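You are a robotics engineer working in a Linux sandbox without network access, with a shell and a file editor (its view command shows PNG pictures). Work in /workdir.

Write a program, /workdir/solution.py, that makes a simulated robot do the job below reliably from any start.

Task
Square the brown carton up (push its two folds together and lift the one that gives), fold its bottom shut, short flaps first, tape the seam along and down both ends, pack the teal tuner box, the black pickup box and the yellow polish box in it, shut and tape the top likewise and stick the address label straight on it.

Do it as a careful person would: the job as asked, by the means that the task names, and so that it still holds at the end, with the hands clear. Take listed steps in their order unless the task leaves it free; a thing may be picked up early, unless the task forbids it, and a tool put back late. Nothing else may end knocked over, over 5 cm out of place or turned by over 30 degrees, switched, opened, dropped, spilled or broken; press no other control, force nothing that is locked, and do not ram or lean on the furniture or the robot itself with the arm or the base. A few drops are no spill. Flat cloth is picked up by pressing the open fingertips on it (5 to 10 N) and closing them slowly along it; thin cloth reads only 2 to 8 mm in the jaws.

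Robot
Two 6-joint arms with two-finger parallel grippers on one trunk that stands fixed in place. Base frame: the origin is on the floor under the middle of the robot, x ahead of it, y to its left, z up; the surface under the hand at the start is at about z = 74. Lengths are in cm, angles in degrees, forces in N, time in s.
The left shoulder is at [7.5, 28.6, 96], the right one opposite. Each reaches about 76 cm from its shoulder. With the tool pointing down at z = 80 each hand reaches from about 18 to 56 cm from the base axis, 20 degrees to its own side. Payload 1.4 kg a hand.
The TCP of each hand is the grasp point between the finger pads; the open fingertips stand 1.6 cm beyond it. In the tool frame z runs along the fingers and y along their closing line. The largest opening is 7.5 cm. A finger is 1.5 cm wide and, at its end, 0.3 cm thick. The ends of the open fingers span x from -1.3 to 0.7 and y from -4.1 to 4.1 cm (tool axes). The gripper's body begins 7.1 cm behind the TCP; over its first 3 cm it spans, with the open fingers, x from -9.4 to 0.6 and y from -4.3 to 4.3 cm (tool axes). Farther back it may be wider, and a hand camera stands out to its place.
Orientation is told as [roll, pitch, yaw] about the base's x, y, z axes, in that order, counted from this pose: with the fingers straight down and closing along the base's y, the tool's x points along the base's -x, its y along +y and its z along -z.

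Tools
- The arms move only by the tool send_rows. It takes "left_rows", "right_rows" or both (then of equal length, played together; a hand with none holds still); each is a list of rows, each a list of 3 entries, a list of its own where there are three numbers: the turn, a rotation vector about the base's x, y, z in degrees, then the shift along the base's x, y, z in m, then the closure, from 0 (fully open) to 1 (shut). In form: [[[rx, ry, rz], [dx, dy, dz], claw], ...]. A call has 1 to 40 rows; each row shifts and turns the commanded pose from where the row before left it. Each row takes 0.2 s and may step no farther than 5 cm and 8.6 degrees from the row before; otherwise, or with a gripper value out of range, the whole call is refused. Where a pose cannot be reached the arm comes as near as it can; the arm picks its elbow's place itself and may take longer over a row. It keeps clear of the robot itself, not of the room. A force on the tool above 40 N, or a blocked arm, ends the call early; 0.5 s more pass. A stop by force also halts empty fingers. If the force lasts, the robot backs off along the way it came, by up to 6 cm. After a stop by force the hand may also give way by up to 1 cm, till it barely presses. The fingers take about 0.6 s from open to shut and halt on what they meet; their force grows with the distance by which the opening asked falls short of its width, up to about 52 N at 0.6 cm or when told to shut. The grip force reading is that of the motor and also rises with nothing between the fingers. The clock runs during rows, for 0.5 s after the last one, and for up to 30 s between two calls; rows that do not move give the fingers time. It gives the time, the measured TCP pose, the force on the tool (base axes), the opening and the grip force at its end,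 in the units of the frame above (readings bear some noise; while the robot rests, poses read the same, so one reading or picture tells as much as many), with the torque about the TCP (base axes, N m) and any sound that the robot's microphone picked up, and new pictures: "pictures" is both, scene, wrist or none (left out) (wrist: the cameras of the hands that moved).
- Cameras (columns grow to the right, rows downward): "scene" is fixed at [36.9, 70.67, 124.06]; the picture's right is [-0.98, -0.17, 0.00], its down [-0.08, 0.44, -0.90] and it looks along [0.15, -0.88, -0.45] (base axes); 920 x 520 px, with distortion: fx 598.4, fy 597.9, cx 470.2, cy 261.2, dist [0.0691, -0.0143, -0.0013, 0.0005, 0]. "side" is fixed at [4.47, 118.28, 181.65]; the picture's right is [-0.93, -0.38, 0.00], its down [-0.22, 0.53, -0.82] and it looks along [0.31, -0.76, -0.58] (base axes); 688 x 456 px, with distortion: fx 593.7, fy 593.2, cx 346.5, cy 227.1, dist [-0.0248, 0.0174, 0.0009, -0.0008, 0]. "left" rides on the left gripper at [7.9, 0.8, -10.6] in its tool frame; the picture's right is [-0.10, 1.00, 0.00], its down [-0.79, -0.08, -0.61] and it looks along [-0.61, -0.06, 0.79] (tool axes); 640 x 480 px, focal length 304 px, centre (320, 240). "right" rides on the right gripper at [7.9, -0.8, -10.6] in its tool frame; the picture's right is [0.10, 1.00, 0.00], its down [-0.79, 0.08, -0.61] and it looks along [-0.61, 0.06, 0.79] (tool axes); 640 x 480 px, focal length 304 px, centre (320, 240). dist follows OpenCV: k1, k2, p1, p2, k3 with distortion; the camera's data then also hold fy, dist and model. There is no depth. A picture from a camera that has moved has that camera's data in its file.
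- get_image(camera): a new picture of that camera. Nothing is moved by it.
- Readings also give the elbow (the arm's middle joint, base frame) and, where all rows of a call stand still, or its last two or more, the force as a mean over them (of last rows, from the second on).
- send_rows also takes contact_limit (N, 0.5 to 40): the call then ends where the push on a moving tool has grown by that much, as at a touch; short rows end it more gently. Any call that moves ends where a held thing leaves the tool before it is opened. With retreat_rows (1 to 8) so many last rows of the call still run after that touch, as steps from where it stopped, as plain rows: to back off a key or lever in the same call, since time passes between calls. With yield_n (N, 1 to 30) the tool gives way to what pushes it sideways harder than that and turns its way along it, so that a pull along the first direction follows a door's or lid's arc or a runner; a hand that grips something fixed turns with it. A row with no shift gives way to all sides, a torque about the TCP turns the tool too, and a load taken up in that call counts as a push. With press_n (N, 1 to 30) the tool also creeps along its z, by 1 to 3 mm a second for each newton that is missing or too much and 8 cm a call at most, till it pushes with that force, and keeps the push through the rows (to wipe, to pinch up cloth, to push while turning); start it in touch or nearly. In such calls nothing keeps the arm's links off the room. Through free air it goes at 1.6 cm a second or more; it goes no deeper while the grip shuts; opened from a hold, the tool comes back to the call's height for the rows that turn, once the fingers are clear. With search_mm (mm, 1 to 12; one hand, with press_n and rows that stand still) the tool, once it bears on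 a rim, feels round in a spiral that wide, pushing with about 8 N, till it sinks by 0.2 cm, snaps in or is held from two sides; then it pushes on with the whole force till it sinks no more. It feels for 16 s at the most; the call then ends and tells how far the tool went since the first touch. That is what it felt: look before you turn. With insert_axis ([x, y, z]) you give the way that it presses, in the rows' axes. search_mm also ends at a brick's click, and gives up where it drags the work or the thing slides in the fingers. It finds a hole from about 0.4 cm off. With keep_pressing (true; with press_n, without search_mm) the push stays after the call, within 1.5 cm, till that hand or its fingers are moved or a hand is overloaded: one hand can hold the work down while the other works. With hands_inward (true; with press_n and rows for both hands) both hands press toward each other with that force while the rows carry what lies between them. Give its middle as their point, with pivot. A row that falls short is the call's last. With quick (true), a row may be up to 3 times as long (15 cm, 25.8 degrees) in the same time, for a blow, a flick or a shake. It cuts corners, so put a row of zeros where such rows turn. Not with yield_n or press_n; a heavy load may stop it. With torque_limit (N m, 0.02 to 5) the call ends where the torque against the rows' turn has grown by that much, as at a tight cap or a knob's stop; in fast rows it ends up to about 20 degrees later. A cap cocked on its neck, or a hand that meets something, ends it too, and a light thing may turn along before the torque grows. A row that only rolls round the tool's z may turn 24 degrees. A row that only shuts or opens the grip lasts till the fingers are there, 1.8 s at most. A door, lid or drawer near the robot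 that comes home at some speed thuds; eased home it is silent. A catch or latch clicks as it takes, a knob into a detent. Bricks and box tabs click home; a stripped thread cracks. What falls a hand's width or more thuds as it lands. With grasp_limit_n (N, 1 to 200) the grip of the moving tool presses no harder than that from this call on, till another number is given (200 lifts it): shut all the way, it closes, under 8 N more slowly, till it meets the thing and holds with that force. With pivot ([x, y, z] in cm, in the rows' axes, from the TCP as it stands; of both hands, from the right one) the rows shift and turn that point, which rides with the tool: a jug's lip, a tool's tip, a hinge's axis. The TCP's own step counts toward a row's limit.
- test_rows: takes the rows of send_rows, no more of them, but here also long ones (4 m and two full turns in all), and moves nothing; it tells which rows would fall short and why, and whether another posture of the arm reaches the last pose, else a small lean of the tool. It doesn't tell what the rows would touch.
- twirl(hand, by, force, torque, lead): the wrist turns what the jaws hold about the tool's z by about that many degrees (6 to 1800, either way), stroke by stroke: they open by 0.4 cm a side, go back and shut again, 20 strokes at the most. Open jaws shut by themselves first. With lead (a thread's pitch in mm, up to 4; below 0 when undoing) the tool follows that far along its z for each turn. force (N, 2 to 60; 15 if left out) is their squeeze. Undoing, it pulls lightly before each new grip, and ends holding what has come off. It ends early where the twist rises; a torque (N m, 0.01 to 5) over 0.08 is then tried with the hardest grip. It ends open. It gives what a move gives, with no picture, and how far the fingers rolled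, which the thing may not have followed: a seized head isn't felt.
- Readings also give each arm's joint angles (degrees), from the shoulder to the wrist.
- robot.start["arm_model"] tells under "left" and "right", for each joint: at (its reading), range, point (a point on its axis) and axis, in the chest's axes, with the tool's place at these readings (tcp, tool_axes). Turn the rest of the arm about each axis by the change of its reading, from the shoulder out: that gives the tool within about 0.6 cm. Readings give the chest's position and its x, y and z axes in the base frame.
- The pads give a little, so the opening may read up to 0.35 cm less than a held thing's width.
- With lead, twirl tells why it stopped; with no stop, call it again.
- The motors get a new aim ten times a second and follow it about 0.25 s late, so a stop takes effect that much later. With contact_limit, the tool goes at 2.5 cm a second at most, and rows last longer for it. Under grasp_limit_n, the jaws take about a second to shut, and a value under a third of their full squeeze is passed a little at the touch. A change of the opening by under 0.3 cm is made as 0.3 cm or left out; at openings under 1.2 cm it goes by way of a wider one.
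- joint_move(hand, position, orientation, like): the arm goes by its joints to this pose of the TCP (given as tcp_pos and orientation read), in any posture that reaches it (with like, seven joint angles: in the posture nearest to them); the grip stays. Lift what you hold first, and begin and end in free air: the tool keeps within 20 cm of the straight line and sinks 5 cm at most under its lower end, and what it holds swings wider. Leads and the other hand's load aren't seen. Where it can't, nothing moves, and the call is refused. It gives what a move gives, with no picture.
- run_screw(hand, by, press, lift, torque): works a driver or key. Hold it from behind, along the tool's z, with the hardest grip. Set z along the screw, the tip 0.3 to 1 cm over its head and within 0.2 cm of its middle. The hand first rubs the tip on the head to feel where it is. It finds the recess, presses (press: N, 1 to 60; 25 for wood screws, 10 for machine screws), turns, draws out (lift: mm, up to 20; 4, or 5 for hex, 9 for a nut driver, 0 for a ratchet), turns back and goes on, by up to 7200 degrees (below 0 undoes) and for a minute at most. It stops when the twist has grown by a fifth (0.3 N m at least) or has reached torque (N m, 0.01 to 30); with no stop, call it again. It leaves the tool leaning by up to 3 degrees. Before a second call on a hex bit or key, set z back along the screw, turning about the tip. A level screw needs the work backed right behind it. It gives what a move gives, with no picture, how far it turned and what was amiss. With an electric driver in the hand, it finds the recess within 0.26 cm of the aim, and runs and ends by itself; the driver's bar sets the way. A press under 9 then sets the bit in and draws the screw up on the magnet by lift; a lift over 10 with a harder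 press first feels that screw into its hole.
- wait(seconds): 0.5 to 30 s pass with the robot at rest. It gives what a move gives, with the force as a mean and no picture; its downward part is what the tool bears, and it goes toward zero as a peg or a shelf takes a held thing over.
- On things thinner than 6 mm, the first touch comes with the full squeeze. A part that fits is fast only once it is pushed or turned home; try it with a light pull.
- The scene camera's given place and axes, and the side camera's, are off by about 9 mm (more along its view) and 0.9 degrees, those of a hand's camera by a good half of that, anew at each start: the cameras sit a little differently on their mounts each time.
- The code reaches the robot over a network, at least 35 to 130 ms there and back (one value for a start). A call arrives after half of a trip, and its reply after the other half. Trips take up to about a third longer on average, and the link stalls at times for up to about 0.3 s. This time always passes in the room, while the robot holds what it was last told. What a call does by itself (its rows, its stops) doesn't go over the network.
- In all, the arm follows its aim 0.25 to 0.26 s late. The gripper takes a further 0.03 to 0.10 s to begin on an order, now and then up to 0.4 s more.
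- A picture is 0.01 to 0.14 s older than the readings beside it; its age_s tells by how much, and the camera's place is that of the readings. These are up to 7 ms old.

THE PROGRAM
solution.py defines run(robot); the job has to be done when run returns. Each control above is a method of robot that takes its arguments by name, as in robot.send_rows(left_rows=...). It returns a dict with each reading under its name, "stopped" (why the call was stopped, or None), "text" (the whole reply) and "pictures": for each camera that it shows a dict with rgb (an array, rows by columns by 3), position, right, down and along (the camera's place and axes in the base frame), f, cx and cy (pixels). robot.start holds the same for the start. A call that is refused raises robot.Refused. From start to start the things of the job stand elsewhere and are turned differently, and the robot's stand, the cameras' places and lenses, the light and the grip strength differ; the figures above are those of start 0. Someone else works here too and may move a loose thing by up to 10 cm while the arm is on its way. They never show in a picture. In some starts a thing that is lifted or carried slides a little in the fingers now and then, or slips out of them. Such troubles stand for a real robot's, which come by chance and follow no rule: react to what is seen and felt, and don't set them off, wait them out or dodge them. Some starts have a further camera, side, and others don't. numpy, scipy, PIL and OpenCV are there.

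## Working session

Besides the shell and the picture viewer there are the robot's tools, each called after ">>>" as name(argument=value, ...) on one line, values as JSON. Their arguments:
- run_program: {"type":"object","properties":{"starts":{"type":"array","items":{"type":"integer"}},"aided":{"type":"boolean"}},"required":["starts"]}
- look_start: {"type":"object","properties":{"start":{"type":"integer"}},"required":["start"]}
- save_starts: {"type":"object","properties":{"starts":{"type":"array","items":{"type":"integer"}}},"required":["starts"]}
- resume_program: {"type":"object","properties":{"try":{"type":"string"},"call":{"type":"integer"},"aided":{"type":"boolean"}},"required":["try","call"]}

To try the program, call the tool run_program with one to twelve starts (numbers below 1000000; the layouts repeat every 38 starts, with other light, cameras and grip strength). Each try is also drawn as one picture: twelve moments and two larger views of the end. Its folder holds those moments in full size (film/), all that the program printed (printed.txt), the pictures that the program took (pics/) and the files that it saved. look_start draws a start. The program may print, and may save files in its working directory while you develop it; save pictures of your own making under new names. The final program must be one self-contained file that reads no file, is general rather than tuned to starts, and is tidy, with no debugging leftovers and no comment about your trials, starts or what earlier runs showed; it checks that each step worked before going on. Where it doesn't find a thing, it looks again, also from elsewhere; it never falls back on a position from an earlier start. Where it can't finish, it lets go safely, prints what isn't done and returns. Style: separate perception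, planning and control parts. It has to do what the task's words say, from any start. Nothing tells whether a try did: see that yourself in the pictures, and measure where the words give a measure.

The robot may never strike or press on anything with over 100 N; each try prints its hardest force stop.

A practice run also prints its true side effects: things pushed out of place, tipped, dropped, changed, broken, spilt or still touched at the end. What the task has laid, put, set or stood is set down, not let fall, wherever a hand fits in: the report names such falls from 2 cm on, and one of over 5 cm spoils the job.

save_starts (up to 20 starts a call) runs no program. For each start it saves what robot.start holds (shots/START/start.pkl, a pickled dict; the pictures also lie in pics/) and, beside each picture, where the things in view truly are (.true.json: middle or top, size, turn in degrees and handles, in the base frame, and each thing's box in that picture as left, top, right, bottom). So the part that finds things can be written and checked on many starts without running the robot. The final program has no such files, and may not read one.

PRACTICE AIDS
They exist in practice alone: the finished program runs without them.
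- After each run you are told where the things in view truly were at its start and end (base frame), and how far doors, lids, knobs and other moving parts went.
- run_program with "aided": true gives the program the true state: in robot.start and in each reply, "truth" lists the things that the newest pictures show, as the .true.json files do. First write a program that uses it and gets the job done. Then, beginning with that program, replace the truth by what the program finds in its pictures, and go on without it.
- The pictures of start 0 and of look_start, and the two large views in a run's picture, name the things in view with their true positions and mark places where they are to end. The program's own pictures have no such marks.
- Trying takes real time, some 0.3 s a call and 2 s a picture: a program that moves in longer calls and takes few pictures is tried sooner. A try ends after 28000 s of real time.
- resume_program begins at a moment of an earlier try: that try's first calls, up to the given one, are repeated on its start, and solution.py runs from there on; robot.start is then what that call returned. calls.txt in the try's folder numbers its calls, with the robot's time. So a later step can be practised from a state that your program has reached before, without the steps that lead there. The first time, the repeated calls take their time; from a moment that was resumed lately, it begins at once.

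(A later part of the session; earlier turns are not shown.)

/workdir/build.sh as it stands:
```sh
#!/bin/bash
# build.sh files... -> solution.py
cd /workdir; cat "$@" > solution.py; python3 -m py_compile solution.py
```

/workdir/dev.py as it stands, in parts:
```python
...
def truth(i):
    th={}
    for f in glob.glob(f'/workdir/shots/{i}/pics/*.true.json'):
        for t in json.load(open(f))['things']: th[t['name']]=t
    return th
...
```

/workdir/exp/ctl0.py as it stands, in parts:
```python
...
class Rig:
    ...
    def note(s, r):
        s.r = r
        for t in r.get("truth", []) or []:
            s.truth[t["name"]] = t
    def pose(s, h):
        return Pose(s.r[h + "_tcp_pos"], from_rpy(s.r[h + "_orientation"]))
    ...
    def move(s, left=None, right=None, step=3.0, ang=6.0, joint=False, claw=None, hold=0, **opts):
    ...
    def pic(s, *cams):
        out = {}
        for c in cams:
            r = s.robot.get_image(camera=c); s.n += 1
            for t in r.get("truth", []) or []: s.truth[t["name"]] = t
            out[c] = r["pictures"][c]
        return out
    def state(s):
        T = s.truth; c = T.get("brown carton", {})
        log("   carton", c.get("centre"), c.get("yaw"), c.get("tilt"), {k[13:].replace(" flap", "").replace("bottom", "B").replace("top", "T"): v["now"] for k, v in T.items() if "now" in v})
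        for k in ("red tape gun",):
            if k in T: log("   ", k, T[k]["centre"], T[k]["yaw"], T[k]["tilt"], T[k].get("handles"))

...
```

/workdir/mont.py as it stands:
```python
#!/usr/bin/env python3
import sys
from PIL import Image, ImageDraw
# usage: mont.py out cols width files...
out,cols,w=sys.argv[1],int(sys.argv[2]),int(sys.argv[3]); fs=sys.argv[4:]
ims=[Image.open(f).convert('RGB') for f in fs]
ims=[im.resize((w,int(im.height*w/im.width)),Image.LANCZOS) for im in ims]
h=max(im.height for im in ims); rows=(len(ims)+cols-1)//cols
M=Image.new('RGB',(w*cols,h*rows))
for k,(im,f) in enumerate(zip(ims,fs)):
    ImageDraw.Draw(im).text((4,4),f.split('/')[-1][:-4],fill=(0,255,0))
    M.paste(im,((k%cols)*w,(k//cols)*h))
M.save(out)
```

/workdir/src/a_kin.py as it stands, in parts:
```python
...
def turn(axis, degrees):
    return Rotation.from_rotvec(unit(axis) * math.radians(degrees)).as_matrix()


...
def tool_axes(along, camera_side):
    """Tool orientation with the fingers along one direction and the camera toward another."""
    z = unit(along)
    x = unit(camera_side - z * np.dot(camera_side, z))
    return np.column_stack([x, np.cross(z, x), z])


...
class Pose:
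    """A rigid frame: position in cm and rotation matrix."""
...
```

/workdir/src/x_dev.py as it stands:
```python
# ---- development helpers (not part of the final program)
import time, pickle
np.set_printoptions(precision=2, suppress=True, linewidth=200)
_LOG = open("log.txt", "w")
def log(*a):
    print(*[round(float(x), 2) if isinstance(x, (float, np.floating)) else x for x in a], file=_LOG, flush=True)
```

View /workdir/pics/m.png

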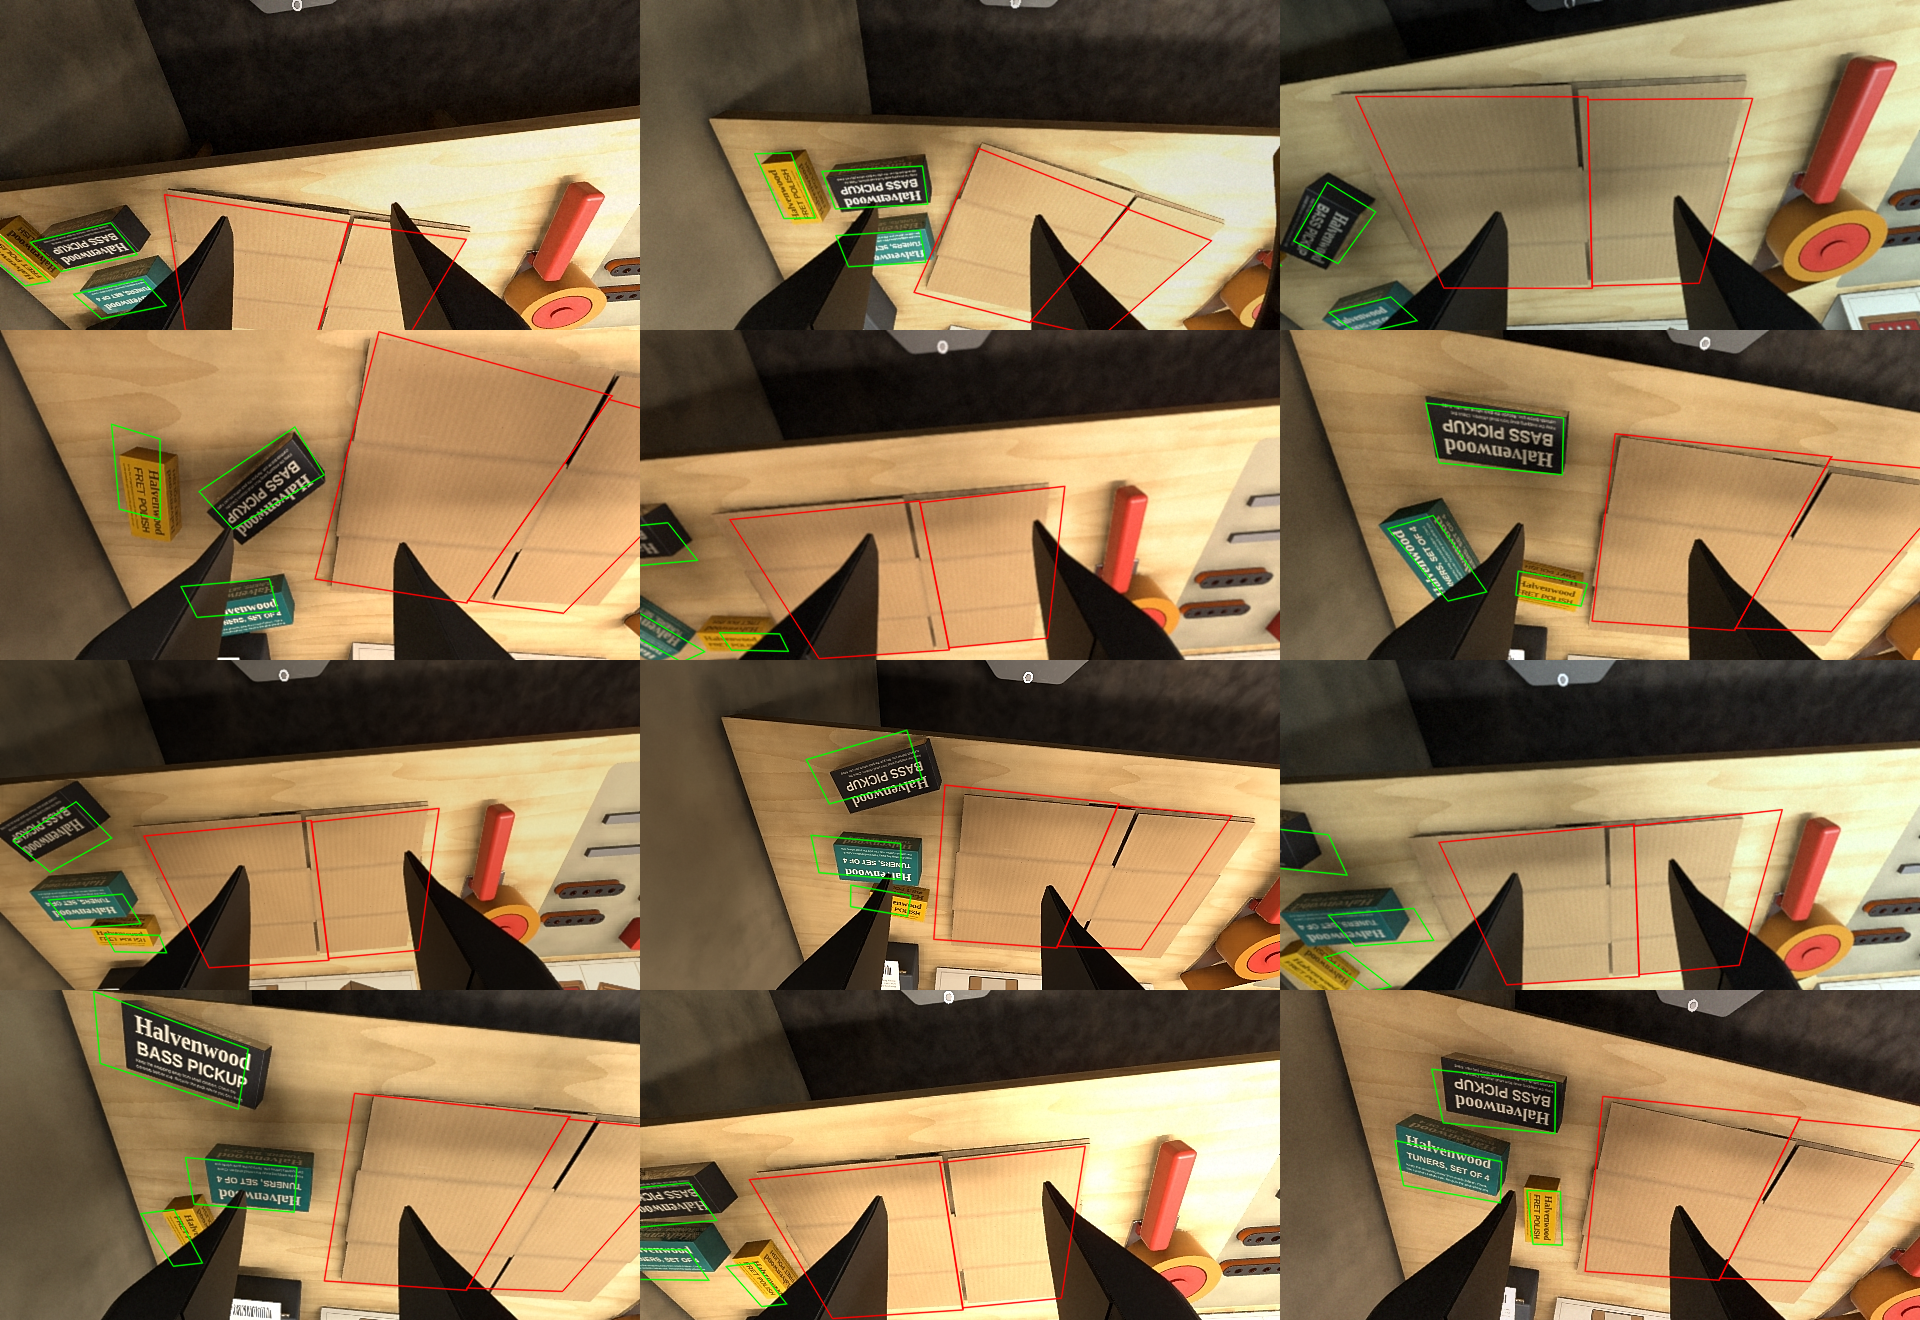

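```bash
cd /workdir
cat > exp/e2.py <<'E'
def run(robot):
    g = Rig(robot)
    c = g.truth["brown carton"]; C = Pose(c["centre"][:2] + [74.0], turn(Z, c["yaw"]))
    ex, ey = C.R[:, 0], C.R[:, 1]
    def tip(p, lean=0):
        R = turn(ey, lean) @ tool_axes(-Z, -ey)
        return Pose(p - R[:, 2] * 1.6, R)
    g.move(left=tip(C(-13, 0, 10)), right=tip(C(29, 0, 10)), claw={"left": 1, "right": 1}, joint=True)
    g.move(left=tip(C(-12.8, 0, 1.5), -15), right=tip(C(28.7, 0, 1.5), 15), pictures="both")
    for z in (0.8, 0.3, 0.0, -0.3, -0.6):
        g.move(left=tip(C(-12.8, 0, z), -15), right=tip(C(28.7, 0, z), 15), hold=3)
    g.move(left=tip(C(-12.8, 0, 0.1), -15), right=tip(C(28.7, 0, 0.1), 15), hold=3, pictures="both")
    for d in (0.6, 1.2, 1.7):
        g.move(left=tip(C(-12.8 + d, 0, 0.1), -15), right=tip(C(28.7 - d, 0, 0.1), 15), hold=3, step=0.3)
    g.pic("scene", "left", "right"); g.state()
    for ph in (8, 16, 30, 45, 60, 75, 90):
        a = math.radians(ph)
        lean = -15 - max(0, ph - 45) * 0.3
        g.move(left=tip(C(-11.1, 0, 0.1), lean), right=tip(C(11 + 16 * math.cos(a), 0, 16 * math.sin(a) - 0.5), 15), step=0.6, hold=2, pictures="scene")
        g.state()
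    g.pic("left", "right", "side")
E
./build.sh src/a_kin.py src/x_dev.py exp/ctl0.py exp/e2.py
```

```text
(no output)
```

>>> run_program(starts=[35], aided=true)

```text
start 35: the program ran to its end; ended at 32 s after 24 calls; force stops 0; side effects: none; picture: runs/005_start35/film.png
truly, at the start (base frame, cm): brown carton middle [46.5, 5.5, 74.2], turned -90.0 degrees; teal tuner box middle [42.6, -37.8, 76.0], turned 83.0 degrees; brown carton inside top [42.0, 5.5, 82.3], turned -90.0 degrees; black pickup box middle [34.5, -32.0, 75.7], turned -90.0 degrees; yellow polish box middle [48.4, -27.3, 75.7], turned 3.0 degrees; address label middle [63.5, -33.0, 81.5], turned -90.0 degrees; brown carton front bottom flap middle [37.4, 5.5, 74.2], turned to 0.0 degrees (shut 90.0, open 0.0); brown carton left bottom flap middle [37.8, 8.5, 74.8], turned to 0.0 degrees (shut 90.0, open 0.0); brown carton back bottom flap middle [37.4, -10.5, 75.1], turned to 0.0 degrees (shut 90.0, open 0.0); brown carton left wall middle [46.5, 8.5, 74.8], turned to 2.0 degrees (shut 90.0, open 0.0); brown carton back wall middle [46.5, -10.5, 75.1], turned to 178.0 degrees (shut 90.0, open 0.0); brown carton back top flap middle [55.6, -10.5, 75.1], turned to 0.0 degrees (shut 90.0, open 0.0); brown carton left top flap middle [55.2, 8.5, 74.8], turned to 0.0 degrees (shut 90.0, open 0.0); brown carton front top flap middle [55.6, 5.5, 74.2], turned to 0.0 degrees (shut 90.0, open 0.0); red tape gun middle [48.9, 27.2, 76.9], turned 5.0 degrees; label feeder middle [66.1, -33.0, 77.7], turned -90.0 degrees
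truly, at the end (base frame, cm): brown carton middle [46.5, 5.5, 74.2], turned -90.0 degrees; brown carton inside top [42.1, 5.5, 82.3], turned -90.0 degrees; black pickup box middle [34.5, -32.0, 75.7], turned -90.0 degrees; yellow polish box middle [48.4, -27.3, 75.7], turned 3.0 degrees; address label middle [63.5, -33.0, 81.5], turned -90.0 degrees; brown carton left wall middle [46.5, 8.5, 74.8], turned to 2.0 degrees (shut 90.0, open 0.0); red tape gun middle [48.9, 27.2, 76.9], turned 5.0 degrees; brown carton left bottom flap middle [37.8, 8.5, 74.8], turned to 0.0 degrees (shut 90.0, open 0.0); brown carton left top flap middle [55.3, 8.5, 74.8], turned to 0.0 degrees (shut 90.0, open 0.0); brown carton front bottom flap middle [37.4, 5.5, 74.2], turned to 0.0 degrees (shut 90.0, open 0.0); brown carton front top flap middle [55.7, 5.5, 74.2], turned to 0.0 degrees (shut 90.0, open 0.0); brown carton back wall middle [46.5, -10.5, 75.1], turned to 178.0 degrees (shut 90.0, open 0.0); brown carton back top flap middle [55.6, -10.5, 75.1], turned to 0.0 degrees (shut 90.0, open 0.0); brown carton back bottom flap middle [37.4, -10.5, 75.1], turned to 0.0 degrees (shut 90.0, open 0.0); wound coil middle [49.0, 43.0, 74.7], turned -90.0 degrees; wound coil middle [55.0, 43.0, 74.7], turned -90.0 degrees
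truly, parts that move: brown carton front bottom flap turns from 90 (shut) to 0 (open) degrees: 0 at the start, 0 to 0 on the way, 0 at the end; brown carton left bottom flap turns from 90 (shut) to 0 (open) degrees: 0 at the start, 0 to 0 on the way, 0 at the end; brown carton back bottom flap turns from 90 (shut) to 0 (open) degrees: 0 at the start, 0 to 0 on the way, 0 at the end; brown carton left wall turns from 90 (shut) to 0 (open) degrees: 2 at the start, 2 to 2 on the way, 2 at the end; brown carton back wall turns from 90 (shut) to 0 (open) degrees: 178 at the start, 178 to 178 on the way, 178 at the end; brown carton back top flap turns from 90 (shut) to 0 (open) degrees: 0 at the start, 0 to 0 on the way, 0 at the end; brown carton left top flap turns from 90 (shut) to 0 (open) degrees: 0 at the start, 0 to 0 on the way, 0 at the end; brown carton front top flap turns from 90 (shut) to 0 (open) degrees: 0 at the start, 0 to 0 on the way, 0 at the end
```

```bash
cd /workdir/runs/005_start35; grep -v carton log.txt | cut -c1-150; ls pics | grep png | tr '\n' ' '; cd pics; ../../../mont.py /workdir/pics/m.png 3 600 $(ls *_scene.png | sed -n '3p;4p;7p') $(ls *_left.png | sed -n '4p') $(ls *_right.png | sed -n '4p') $(ls *_side.png | tail -1)
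```

```text
#1 t2.6  l at [46.19 18.5  85.84] [ 0. -0.  0.] err [-0.31  0.    0.24] [0.2 0.  0.3] F [-4.0, 0.6, 0.8] gap 0.0 
#1 t2.6  r at [ 46.42 -23.49  85.6 ] [ 0.  0. -0.] err [-0.08  0.01  0.  ] [ 0.2  0.1 -0.4] F [-6.0, -0.9, 0.4] gap 0.0 
#2 t3.8  l at [46.32 18.74 77.11] [-15.   0.   0.] err [-0.18  0.03  0.06] [0.2 0.2 0.2] F [-5.6, 0.9, 1.6] gap 0.0 
#2 t3.8  r at [ 46.39 -23.66  77.28] [14.  0. -0.] err [-0.11 -0.05  0.23] [-0.6  0.  -0.2] F [-1.4, -0.2, 1.3] gap 0.0 
#3 t5.2  l at [46.36 18.64 76.4 ] [-15.   0.   0.] err [-0.14 -0.07  0.05] [0.2 0.2 0.1] F [-1.2, 0.6, 1.9] gap 0.0 
#3 t5.2  r at [ 46.44 -23.66  76.49] [15. -0. -0.] err [-0.06 -0.05  0.14] [-0.3 -0.2 -0.3] F [-0.6, 0.2, 1.6] gap 0.0 
#4 t6.5  l at [46.35 18.71 75.96] [-15.   0.   0.] err [-0.15 -0.    0.11] [0.2 0.2 0.1] F [-3.8, -0.3, 0.3] gap 0.0 
#4 t6.5  r at [ 46.45 -23.62  76.01] [15. -0. -0.] err [-0.05 -0.01  0.16] [-0.3 -0.2 -0.3] F [0.3, 0.5, 1.4] gap 0.0 
#5 t7.9  l at [46.38 18.74 75.61] [-15.   0.   0.] err [-0.12  0.03  0.06] [0.2 0.4 0.2] F [-2.7, -0.7, 1.1] gap 0.0 
#5 t7.9  r at [ 46.39 -23.62  75.74] [15. -0. -0.] err [-0.11 -0.01  0.19] [-0.3 -0.2 -0.3] F [-0.2, -0.2, 0.8] gap 0.0 
#6 t9.2  l at [46.41 18.71 75.53] [-15.   0.   0.] err [-0.09 -0.    0.28] [0.2 0.3 0.2] F [-0.9, 1.8, 4.0] gap 0.0 
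#6 t9.2  r at [ 46.44 -23.63  75.65] [15.  0. -0.] err [-0.06 -0.02  0.4 ] [-0.1  0.1 -0.4] F [-3.8, -1.0, 6.3] gap 0.0 
#7 t10.6  l at [46.38 18.66 75.45] [-15.   1.   0.] err [-0.12 -0.05  0.5 ] [-0.3  0.5  0.3] F [-2.5, 2.5, 7.4] gap 0.0 
#7 t10.6  r at [ 46.38 -23.54  75.58] [15.  0. -0.] err [-0.12  0.07  0.63] [ 0.2  0.2 -0.4] F [-3.7, -0.9, 10.6] gap 0.0 
#8 t11.9  l at [46.39 18.63 75.58] [-15.   0.   0.] err [-0.11 -0.08 -0.07] [-0.3  0.4  0.2] F [-0.1, -0.3, -0.3] gap 0.0 
#8 t11.9  r at [ 46.42 -23.55  75.75] [15.  0. -0.] err [-0.08  0.06  0.1 ] [ 0.3  0.1 -0.4] F [4.8, -0.7, 1.8] gap 0.0 
#9 t13.5  l at [46.47 18.1  75.67] [-15.   0.  -0.] err [-0.03 -0.01  0.02] [-0.4  0.1 -0.3] F [-2.9, 1.0, 0.1] gap 0.0 
#9 t13.5  r at [ 46.37 -23.41  75.74] [15.  0.  0.] err [-0.13 -0.4   0.09] [-0.5 -0.   0.1] F [2.7, -3.1, 3.0] gap 0.0 
#10 t15.1  l at [46.52 17.48 75.77] [-15.   0.  -0.] err [ 0.02 -0.03  0.12] [-0.4  0.  -0.4] F [-3.6, 1.1, 1.5] gap 0.0 
#10 t15.1  r at [ 46.39 -22.8   75.77] [14. -0.  0.] err [-0.11 -0.39  0.12] [-0.8 -0.1  0.2] F [4.1, -1.2, 2.6] gap 0.0 
#11 t16.6  l at [46.62 17.   75.79] [-15.  -0.  -0.] err [ 0.12 -0.01  0.14] [-0.4 -0.1 -0.4] F [-4.4, 1.1, 1.2] gap 0.0 
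#11 t16.6  r at [ 46.36 -22.36  75.72] [14.  0.  0.] err [-0.14 -0.45  0.07] [-0.9 -0.   0.2] F [-2.5, -2.7, 2.7] gap 0.0 
    red tape gun [48.9, 27.2, 76.9] 5.0 0 [[39.7, 24.7, 76.9]]
#15 t18.3  l at [46.63 17.   75.79] [-15.  -0.  -0.] err [ 0.13 -0.01  0.14] [-0.4 -0.1 -0.4] F [-2.2, 0.4, 1.2] gap 0.0 
#15 t18.3  r at [ 46.48 -21.98  77.08] [14. -0.  0.] err [-0.02 -0.22 -0.19] [-0.5 -0.3  0.1] F [0.0, 0.6, -1.2] gap 0.0 
    red tape gun [48.9, 27.2, 76.9] 5.0 0 [[39.7, 24.7, 76.9]]
#16 t20.1  l at [46.63 17.   75.78] [-15.  -0.  -0.] err [ 0.13 -0.01  0.13] [-0.4 -0.1 -0.4] F [-2.7, 0.4, 1.1] gap 0.0 
#16 t20.1  r at [ 46.44 -21.5   79.19] [15. -0.  0.] err [-0.06 -0.21 -0.27] [-0.5 -0.2  0.1] F [-0.3, -1.2, -1.9] gap 0.0 
    red tape gun [48.9, 27.2, 76.9] 5.0 0 [[39.7, 24.7, 76.9]]
#17 t22.5  l at [46.63 17.   75.78] [-15.  -0.  -0.] err [ 0.13 -0.01  0.13] [-0.4 -0.1 -0.4] F [-2.5, 1.1, 0.5] gap 0.0 
#17 t22.5  r at [ 46.49 -19.98  82.79] [15. -0.  0.] err [-0.01 -0.21 -0.26] [-0.4 -0.1  0.3] F [0.2, 0.2, -1.4] gap 0.0 
    red tape gun [48.9, 27.2, 76.9] 5.0 0 [[39.7, 24.7, 76.9]]
#18 t24.9  l at [46.64 17.   75.78] [-15.  -0.  -0.] err [ 0.14 -0.01  0.13] [-0.4 -0.1 -0.4] F [-2.0, 0.2, 1.0] gap 0.0 
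#18 t24.9  r at [ 46.53 -17.35  86.15] [15. -0.  0.] err [ 0.03 -0.12 -0.21] [-0.2 -0.1  0.3] F [-0.8, -0.2, -1.1] gap 0.0 
    red tape gun [48.9, 27.2, 76.9] 5.0 0 [[39.7, 24.7, 76.9]]
#19 t27.2  l at [46.45 17.21 75.55] [-19.   0.   0.] err [-0.05  0.08 -0.06] [0.5 0.2 0.1] F [1.3, -0.1, 1.2] gap 0.0 
#19 t27.2  r at [ 46.54 -13.9   88.9 ] [15. -0.  0.] err [ 0.04  0.01 -0.  ] [ 0.2 -0.4  0.3] F [-4.3, -1.1, 0.1] gap 0.0 
    red tape gun [48.9, 27.2, 76.9] 5.0 0 [[39.7, 24.7, 76.9]]
#20 t29.6  l at [46.54 17.27 75.61] [-23.   0.   0.] err [0.04 0.02 0.05] [0.7 0.2 0.2] F [-3.0, -0.2, 1.3] gap 0.0 
#20 t29.6  r at [46.56 -9.92 90.6 ] [16. -0.  0.] err [0.06 0.14 0.1 ] [ 0.5 -0.3  0.4] F [-2.5, -0.5, 0.6] gap 0.0 
    red tape gun [48.9, 27.2, 76.9] 5.0 0 [[39.7, 24.7, 76.9]]
#21 t32.0  l at [46.45 17.39 75.46] [-28.   0.   0.] err [-0.05  0.03 -0.05] [0.3 0.3 0.4] F [1.7, 0.2, -0.3] gap 0.0 
#21 t32.0  r at [46.53 -5.77 91.16] [16. -0.  0.] err [0.03 0.14 0.11] [ 0.5 -0.3  0.3] F [-5.5, -3.0, -0.7] gap 0.0 
    red tape gun [48.9, 27.2, 76.9] 5.0 0 [[39.7, 24.7, 76.9]]
000_left.png 000_right.png 000_scene.png 000_side.png 002_left.png 002_right.png 002_scene.png 009_left.png 009_right.png 009_scene.png 013_scene.png 014_left.png 015_right.png 016_scene.png 017_scene.png 018_scene.png 019_scene.png 020_scene.png 021_scene.png 022_scene.png 023_left.png 024_right.png 025_side.png 
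```

View /workdir/pics/m.png

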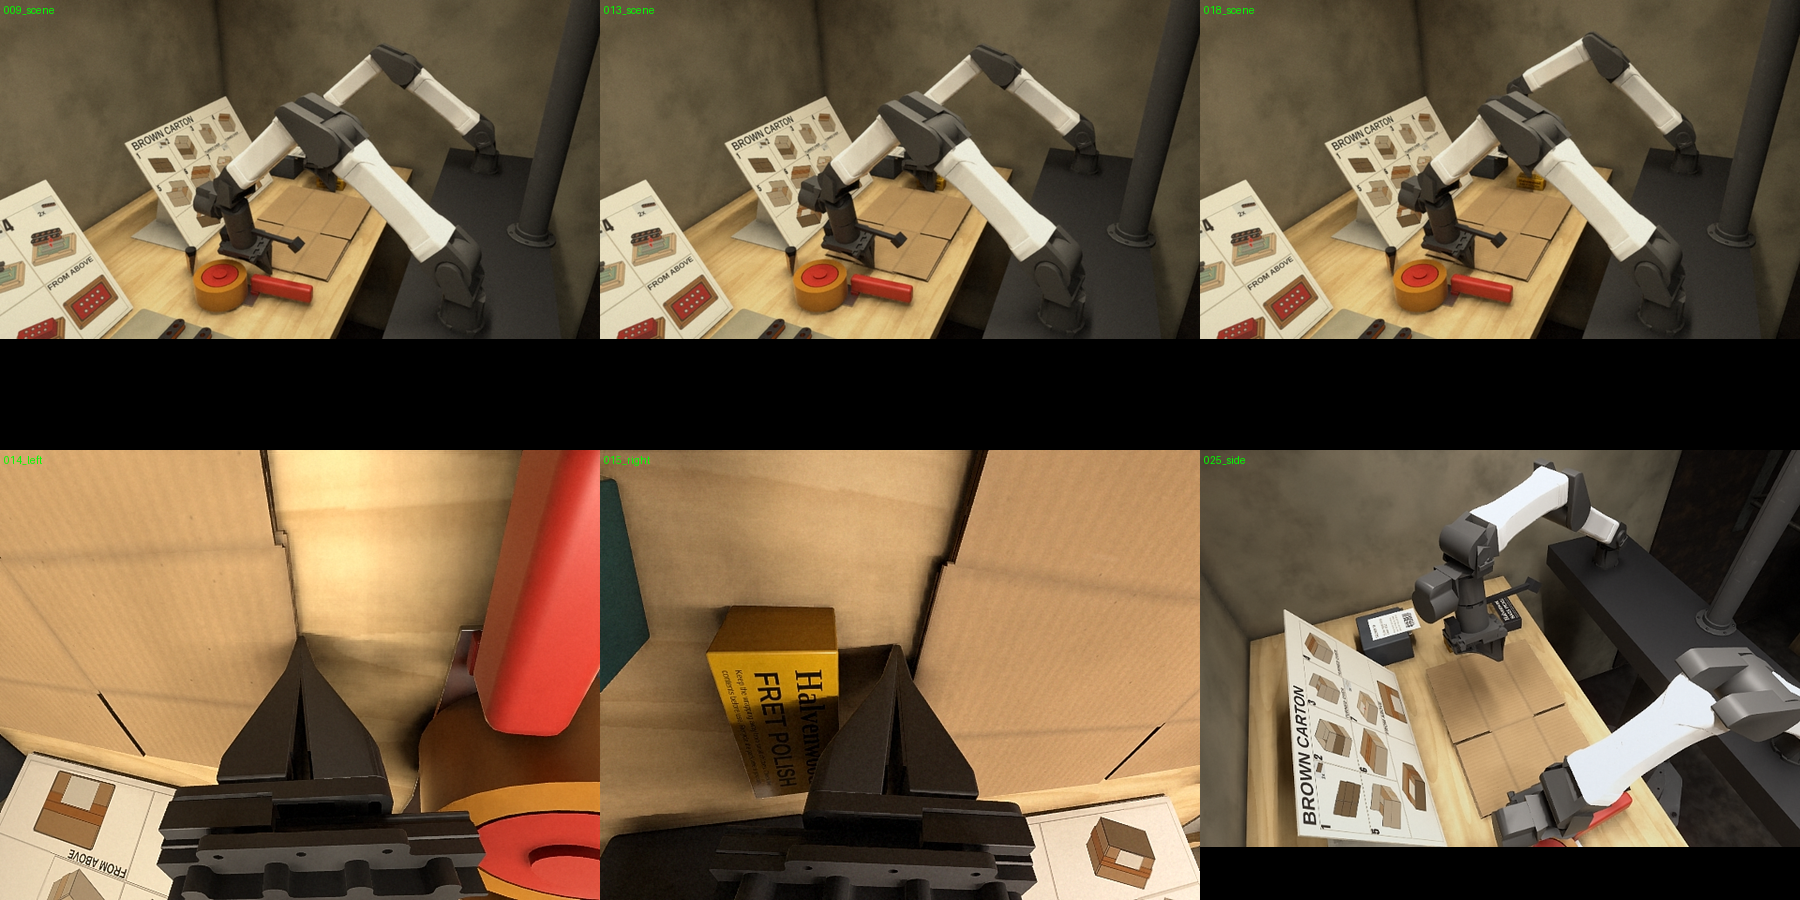

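```bash
cd /workdir; cat > exp/e2.py <<'E'
def run(robot):
    g = Rig(robot)
    g.pic("side")
    c = g.truth["brown carton"]; C = Pose(c["centre"][:2] + [74.0], turn(Z, c["yaw"]))
    ex, ey = C.R[:, 0], C.R[:, 1]
    def tip(p, lean=0):
        R = turn(ey, lean) @ tool_axes(-Z, -ey)
        return Pose(p - R[:, 2] * 1.6, R)
    for d in (0.5, 1.0, 1.5, 2.0):
        g.move(left=tip(C(-11.1, 0, 0.15), -15), right=tip(C(27 - d, 0, 0.25), 15), hold=3, step=0.3)
    g.pic("left", "right"); g.state()
    for ph in (8, 16, 30, 45, 60, 75, 90):
        a = math.radians(ph)
        lean = -15 - max(0, ph - 45) * 0.3
        g.move(left=tip(C(-11.1, 0, 0.15), lean), right=tip(C(9 + 16 * math.cos(a), 0, 16 * math.sin(a) - 0.5), 15), step=0.6, hold=2, pictures="wrist")
        g.state()
    g.pic("scene", "side")
E
sed -i 's/for k in ("red tape gun",):/for k in (("red tape gun",) if gun else ()):/; s/def state(s):/def state(s, gun=False):/' exp/ctl0.py
./build.sh src/a_kin.py src/x_dev.py exp/ctl0.py exp/e2.py
cat > last.sh <<'E'
#!/bin/bash
ls -d /workdir/runs/*/ | sort | tail -1
E
chmod +x last.sh
```

```text
(no output)
```

>>> resume_program(try="runs/005_start35", call=11, aided=true)

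```text
start 35: the program ran to its end; ended at 39 s after 16 calls; force stops 1, the hardest at 40 N; side effects: post carton right is still touched; post carton left is still touched; picture: runs/006_start35/film.png
truly, at the start (base frame, cm): brown carton middle [46.5, 5.5, 74.2], turned -90.0 degrees; teal tuner box middle [42.6, -37.8, 76.0], turned 83.0 degrees; brown carton inside top [42.0, 5.5, 82.3], turned -90.0 degrees; black pickup box middle [34.5, -32.0, 75.7], turned -90.0 degrees; yellow polish box middle [48.4, -27.3, 75.7], turned 3.0 degrees; address label middle [63.5, -33.0, 81.5], turned -90.0 degrees; brown carton front bottom flap middle [37.4, 5.5, 74.2], turned to 0.0 degrees (shut 90.0, open 0.0); brown carton left bottom flap middle [37.8, 8.5, 74.8], turned to 0.0 degrees (shut 90.0, open 0.0); brown carton back bottom flap middle [37.4, -10.5, 75.1], turned to 0.0 degrees (shut 90.0, open 0.0); brown carton left wall middle [46.5, 8.5, 74.8], turned to 2.0 degrees (shut 90.0, open 0.0); brown carton back wall middle [46.5, -10.5, 75.1], turned to 178.0 degrees (shut 90.0, open 0.0); brown carton back top flap middle [55.6, -10.5, 75.1], turned to 0.0 degrees (shut 90.0, open 0.0); brown carton left top flap middle [55.2, 8.5, 74.8], turned to 0.0 degrees (shut 90.0, open 0.0); brown carton front top flap middle [55.6, 5.5, 74.2], turned to 0.0 degrees (shut 90.0, open 0.0); red tape gun middle [48.9, 27.2, 76.9], turned 5.0 degrees; label feeder middle [66.1, -33.0, 77.7], turned -90.0 degrees
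truly, at the end (base frame, cm): brown carton middle [46.4, 7.7, 74.4], turned -90.0 degrees; teal tuner box middle [42.6, -37.8, 76.0], turned 83.0 degrees; black pickup box middle [34.5, -32.0, 75.7], turned -90.0 degrees; yellow polish box middle [48.4, -27.3, 75.7], turned 3.0 degrees; address label middle [63.5, -33.0, 81.5], turned -90.0 degrees; brown carton left wall middle [46.4, 16.0, 81.9], turned to 68.5 degrees (shut 90.0, open 0.0); brown carton right wall middle [46.5, -6.3, 82.1], turned to 68.5 degrees (shut 90.0, open 0.0); red tape gun middle [48.8, 27.6, 76.9], turned 6.0 degrees; brown carton left bottom flap middle [37.6, 16.0, 81.9], turned to 0.0 degrees (shut 90.0, open 0.0); brown carton left top flap middle [55.1, 16.1, 82.0], turned to 0.0 degrees (shut 90.0, open 0.0); brown carton back wall middle [46.4, 2.1, 89.7], turned to 111.5 degrees (shut 90.0, open 0.0); brown carton right bottom flap middle [37.7, -6.3, 82.1], turned to -0.0 degrees (shut 90.0, open 0.0); brown carton right top flap middle [55.2, -6.3, 82.1], turned to -0.0 degrees (shut 90.0, open 0.0); brown carton back bottom flap middle [37.3, 2.0, 89.7], turned to 0.0 degrees (shut 90.0, open 0.0); brown carton front bottom flap middle [37.3, 7.7, 74.3], turned to 0.1 degrees (shut 90.0, open 0.0); brown carton front top flap middle [55.6, 7.7, 74.4], turned to 0.1 degrees (shut 90.0, open 0.0)
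truly, parts that move: brown carton front bottom flap turns from 90 (shut) to 0 (open) degrees: 0 at the start, 0 to 0.1 on the way, 0.1 at the end; brown carton left bottom flap turns from 90 (shut) to 0 (open) degrees: 0 at the start, 0 to 0 on the way, 0 at the end; brown carton back bottom flap turns from 90 (shut) to 0 (open) degrees: 0 at the start, 0 to 0 on the way, 0 at the end; brown carton left wall turns from 90 (shut) to 0 (open) degrees: 2 at the start, 2 to 68.5 on the way, 68.5 at the end; brown carton back wall turns from 90 (shut) to 0 (open) degrees: 178 at the start, 111.5 to 178 on the way, 111.5 at the end; brown carton back top flap turns from 90 (shut) to 0 (open) degrees: 0 at the start, 0 to 0 on the way, 0 at the end; brown carton left top flap turns from 90 (shut) to 0 (open) degrees: 0 at the start, 0 to 0 on the way, 0 at the end; brown carton front top flap turns from 90 (shut) to 0 (open) degrees: 0 at the start, 0 to 0.1 on the way, 0.1 at the end
```

```bash
cd $(/workdir/last.sh); cut -c1-170 log.txt; cd pics; ../../../mont.py /workdir/pics/m.png 3 600 $(ls *_right.png | tail -8 | sed -n '1p;3p;8p') $(ls *_left.png | tail -1) $(ls *_scene.png | tail -1) $(ls *_side.png | tail -1)
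```

```text
#2 t18.6  l at [46.29 17.04 75.59] [-15.   0.   0.] err [-0.21  0.03 -0.11] [0.3 0.2 0.2] F [4.7, 0.0, 1.2] gap 0.0 
#2 t18.6  r at [ 46.51 -21.51  75.76] [15.  0.  0.] err [ 0.01 -0.1  -0.04] [-0.2 -0.   0.1] F [1.2, -2.7, 2.5] gap 0.0 
#3 t20.1  l at [46.29 17.05 75.59] [-15.   0.   0.] err [-0.21  0.04 -0.11] [0.4 0.2 0.2] F [4.4, 0.8, 2.0] gap 0.0 
#3 t20.1  r at [ 46.49 -21.42  75.75] [14.  0.  0.] err [-0.01 -0.51 -0.05] [-1.   0.1  0.4] F [-4.8, -4.7, 3.3] gap 0.0 
#4 t21.7  l at [46.29 17.07 75.59] [-15.   0.   0.] err [-0.21  0.06 -0.11] [0.5 0.2 0.2] F [3.8, 0.2, 1.9] gap 0.0 
#4 t21.7  r at [ 46.48 -21.29  75.72] [13.  0.  0.] err [-0.02 -0.88 -0.08] [-2.2 -0.   0.5] F [-2.6, -5.7, 6.0] gap 0.0 
#5 t23.2  l at [46.29 17.09 75.55] [-15.   0.   0.] err [-0.21  0.08 -0.15] [0.5 0.2 0.2] F [3.2, 1.1, 2.4] gap 0.0 
#5 t23.2  r at [ 46.45 -21.2   75.7 ] [12.  0.  1.] err [-0.05 -1.29 -0.1 ] [-3.2  0.1  0.7] F [-3.5, -8.3, 6.6] gap 0.0 
   carton [46.4, 5.7, 74.2] -90.0 0 {'left wall': 2.0, 'left T': 0.0, 'back wall': 178.0, 'left B': 0.0, 'front T': 0.0, 'front B': 0.0, 'back B': 0.0, 'back T': 0.0, 'ri
#8 t25.0  l at [46.29 17.16 75.58] [-14.   0.   0.] err [-0.21  0.15 -0.12] [0.7 0.2 0.2] F [2.5, 1.7, 2.9] gap 0.0 
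#8 t25.0  r at [ 46.59 -21.09  76.6 ] [11. -0.  1.] err [ 0.09 -1.33 -0.67] [-3.6 -0.2  0.8] F [1.5, -7.0, -2.4] gap 0.0 
   carton [46.5, 5.8, 74.4] -89.0 1 {'left wall': 2.0, 'left T': 0.0, 'back wall': 178.0, 'left B': 0.0, 'front T': 0.0, 'front B': 0.0, 'back B': 0.0, 'back T': 0.0, 'ri
#9 t26.8  l at [46.29 17.28 75.57] [-14.   0.   0.] err [-0.21  0.27 -0.13] [1.1 0.2 0.3] F [1.9, 2.4, 2.9] gap 0.0 
#9 t26.8  r at [ 46.53 -20.77  78.8 ] [11. -0.  1.] err [ 0.03 -1.48 -0.66] [-4.  -0.2  0.8] F [0.3, -7.5, -2.1] gap 0.0 
   carton [46.4, 6.0, 75.1] -90.0 4 {'left wall': 2.0, 'left T': 0.0, 'back wall': 178.0, 'left B': 0.0, 'front T': 0.0, 'front B': 0.0, 'back B': 0.0, 'back T': 0.0, 'ri
#10 t29.2  l at [46.29 17.47 75.58] [-14.   0.   0.] err [-0.21  0.46 -0.12] [1.5 0.2 0.3] F [1.9, 2.5, 3.3] gap 0.0 
#10 t29.2  r at [ 46.42 -19.95  82.3 ] [9. 0. 1.] err [-0.08 -2.18 -0.75] [-6.3 -0.1  1.1] F [0.3, -10.5, -0.7] gap 0.0 
   carton [46.4, 6.3, 76.1] -90.0 10 {'left wall': 2.0, 'left T': 0.0, 'back wall': 178.0, 'left B': 0.0, 'front T': 0.0, 'front B': 0.0, 'back B': 0.0, 'back T': 0.0, 'r
#11 t31.6  l at [46.27 17.78 75.56] [-13.   0.   0.] err [-0.23  0.77 -0.14] [2.3 0.2 0.3] F [2.9, 4.9, 3.9] gap 0.0 
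#11 t31.6  r at [ 46.22 -18.63  85.72] [6. 0. 1.] err [-0.28 -3.4  -0.64] [-9.   0.2  1.4] F [-1.2, -14.9, 2.1] gap 0.0 
   carton [46.4, 6.8, 77.1] -90.0 15 {'left wall': 2.0, 'left T': 0.0, 'back wall': 178.0, 'left B': 0.0, 'front T': 0.0, 'front B': 0.0, 'back B': 0.0, 'back T': 0.0, 'r
#12 t34.0  l at [46.25 18.73 75.53] [-15.   0.  -0.] err [-0.25  1.6  -0.13] [ 4.9  0.2 -0.1] F [4.3, 6.8, 6.2] gap 0.0 
#12 t34.0  r at [ 46.   -16.52  88.58] [3. 1. 2.] err [-0.5  -4.61 -0.32] [-11.9   0.6   1.8] F [-2.7, -18.5, 5.6] gap 0.0 
   carton [46.3, 8.1, 77.9] -90.0 20 {'left wall': 2.0, 'left T': 0.0, 'back wall': 178.0, 'left B': 0.0, 'front T': 0.0, 'front B': 0.0, 'back B': 0.0, 'back T': 0.0, 'r
#13 t36.4  l at [46.26 18.95 75.43] [-19.   0.   0.] err [-0.24  1.7  -0.18] [5.1 0.4 0.2] F [-2.9, 7.9, 8.5] gap 0.0 
#13 t36.4  r at [ 45.26 -15.11  90.52] [-3.  2.  2.] err [-1.24 -7.05  0.02] [-17.9   1.9   2.7] F [-3.6, -26.8, 9.1] gap 0.0 
   carton [46.1, 8.5, 78.5] -91.0 23 {'left wall': 2.0, 'left T': 0.0, 'back wall': 178.0, 'left B': 0.0, 'front T': 0.0, 'front B': 0.0, 'back B': 0.0, 'back T': 0.0, 'r
#14 t38.6  l at [46.33 19.43 75.5 ] [-22.   0.  -0.] err [-0.17  2.07 -0.06] [ 6.2  0.1 -0.3] F [3.5, 2.0, 2.0] gap 0.0 stopped in row 8 (right hand): the force on the to
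#14 t38.6  r at [46.1  -9.35 90.35] [ 1. -0.  2.] err [-0.4  -5.44 -0.7 ] [-14.4  -0.3   1.6] F [-2.4, -1.8, 0.1] gap 0.0 stopped in row 8 (right hand): the force on the 
     ['stops so far: 1, the hardest at 40 N', 'stopped in row 8 (right hand): the force on the tool passed its limit at 40 N (the readings are from after the stop); the c
   carton [46.4, 7.7, 74.3] -90.0 1 {'left wall': 68.5, 'left T': 0.0, 'back wall': 111.5, 'left B': 0.0, 'front T': 0.0, 'front B': 0.1, 'back B': 0.0, 'back T': 0.0, 'r
```

View /workdir/pics/m.png

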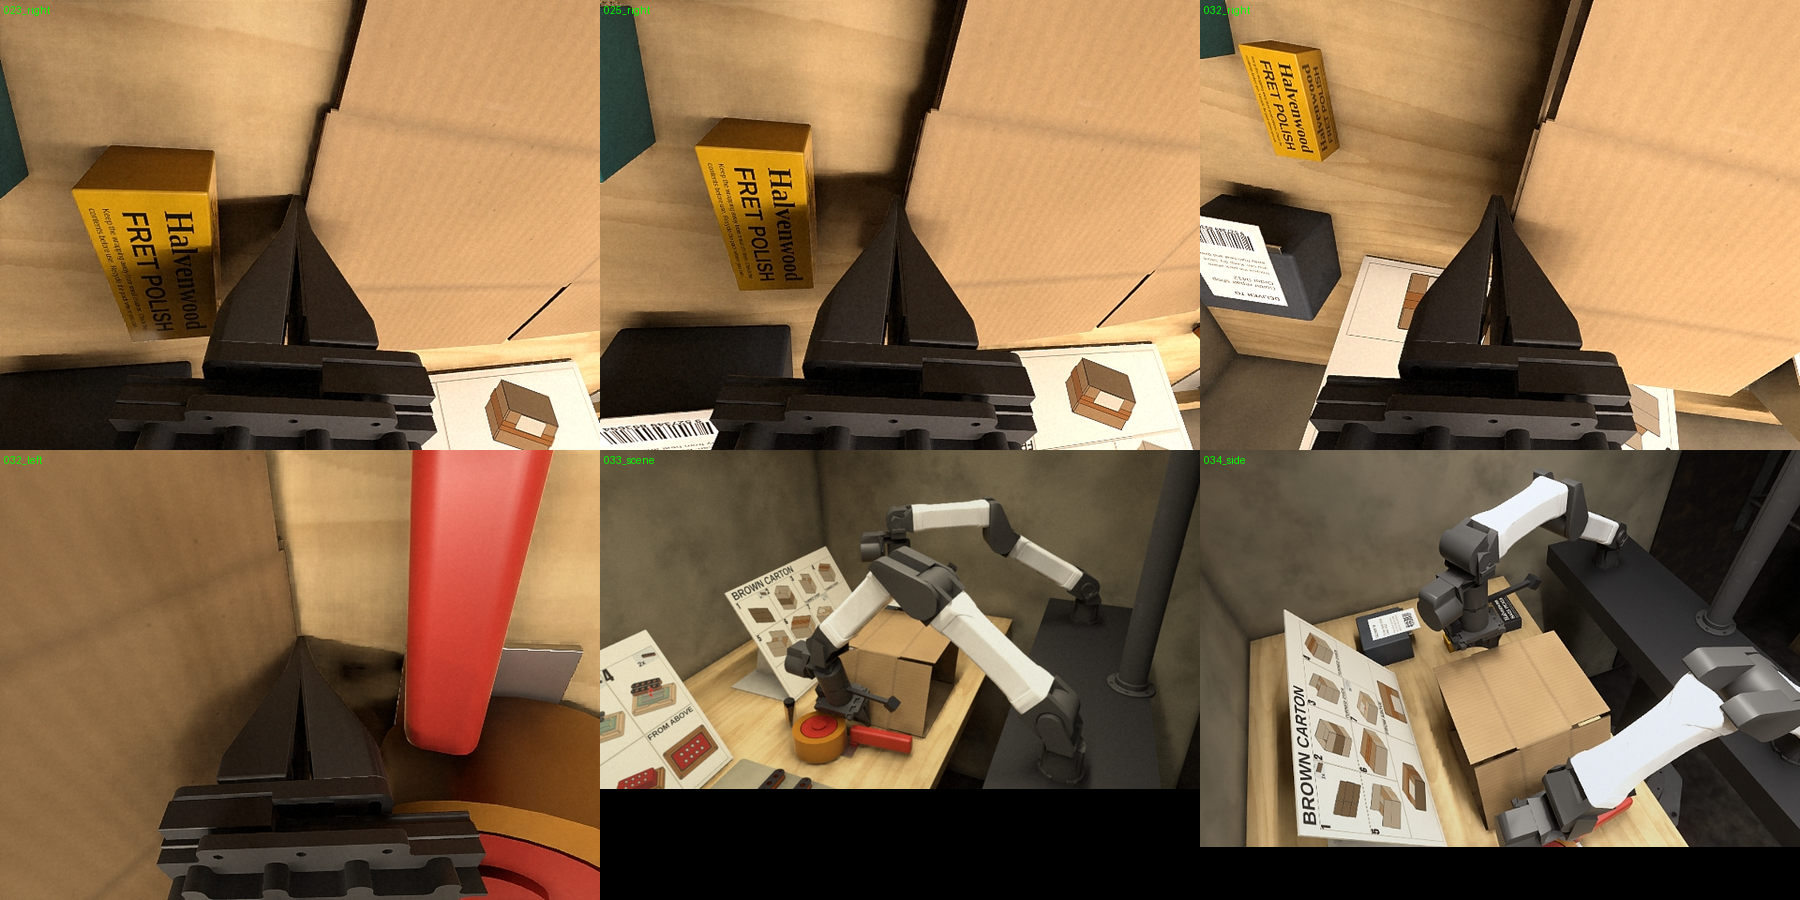

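```bash
cd /workdir; grep -A0 "stops so far" runs/006_start35/log.txt; cat runs/006_start35/calls.txt | tail -5; python3 - <<'E'
import re
s=open('/workdir/exp/ctl0.py').read()
s=s.replace('''{k[13:].replace(" flap", "").replace("bottom", "B").replace("top", "T"): v["now"] for k, v in T.items() if "now" in v})''','''"wall", s.wall(), "B", [T.get(f"brown carton {w} bottom flap", {}).get("now") for w in ("left", "right", "front", "back")], "T", [T.get(f"brown carton {w} top flap", {}).get("now") for w in ("left", "right", "front", "back")])''')
s=s.replace('''    def state(s''','''    def wall(s):
        return s._wall
    def take(s, r):
        for t in r.get("truth", []) or []:
            s.truth[t["name"]] = t
            if t["name"].endswith("wall"): s._wall = round(180 - t["now"], 1) if "back" in t["name"] else t["now"]
    def state(s''')
s=s.replace('''        for t in r.get("truth", []) or []:
            s.truth[t["name"]] = t
    def pose''','''        s.take(r)
    def pose''').replace('''            for t in r.get("truth", []) or []: s.truth[t["name"]] = t
''','''            s.take(r)
''').replace("s.n = 0","s.n = 0; s._wall = None")
open('/workdir/exp/ctl0.py','w').write(s)
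E
cat > exp/e3.py <<'E'
def run(robot):
    g = Rig(robot)
    g.pic("side"); g.state()
    c = g.truth["brown carton"]; C = Pose(c["centre"][:2] + [74.0], turn(Z, c["yaw"]))
    ex, ey = C.R[:, 0], C.R[:, 1]
    def tip(p, lean=0):
        R = turn(ey, lean) @ tool_axes(-Z, -ey)
        return Pose(p - R[:, 2] * 1.6, R)
    def at(ph, out=0, lean=15):
        a = math.radians(ph)
        return tip(C(11 + 16 * math.cos(a) + out, 0, 16 * math.sin(a) - 1.0), lean)
    def rest():
        g.pic("side"); g.state(); robot.wait(seconds=4); g.pic("side"); g.state()
    g.move(right=at(60, 6), step=0.7); rest()
    g.move(left=tip(C(-11.4, 0, 0.2), -30))
    for ph in (90, 100, 110):
        g.move(right=[at(p) for p in range(60, ph + 1, 10)], step=1, hold=2); g.pic("side"); g.state()
        g.move(right=at(60, 4), step=1); rest()
    g.pic("scene")
E
./build.sh src/a_kin.py src/x_dev.py exp/ctl0.py exp/e3.py
```

```text
     ['stops so far: 1, the hardest at 40 N', 'stopped in row 8 (right hand): the force on the tool passed its limit at 40 N (the readings are from after the stop); the commanded pose is now the measured one']
23 34.0 s send_rows
24 36.4 s send_rows
25 38.6 s send_rows
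26 38.6 s get_image
27 38.7 s get_image
```

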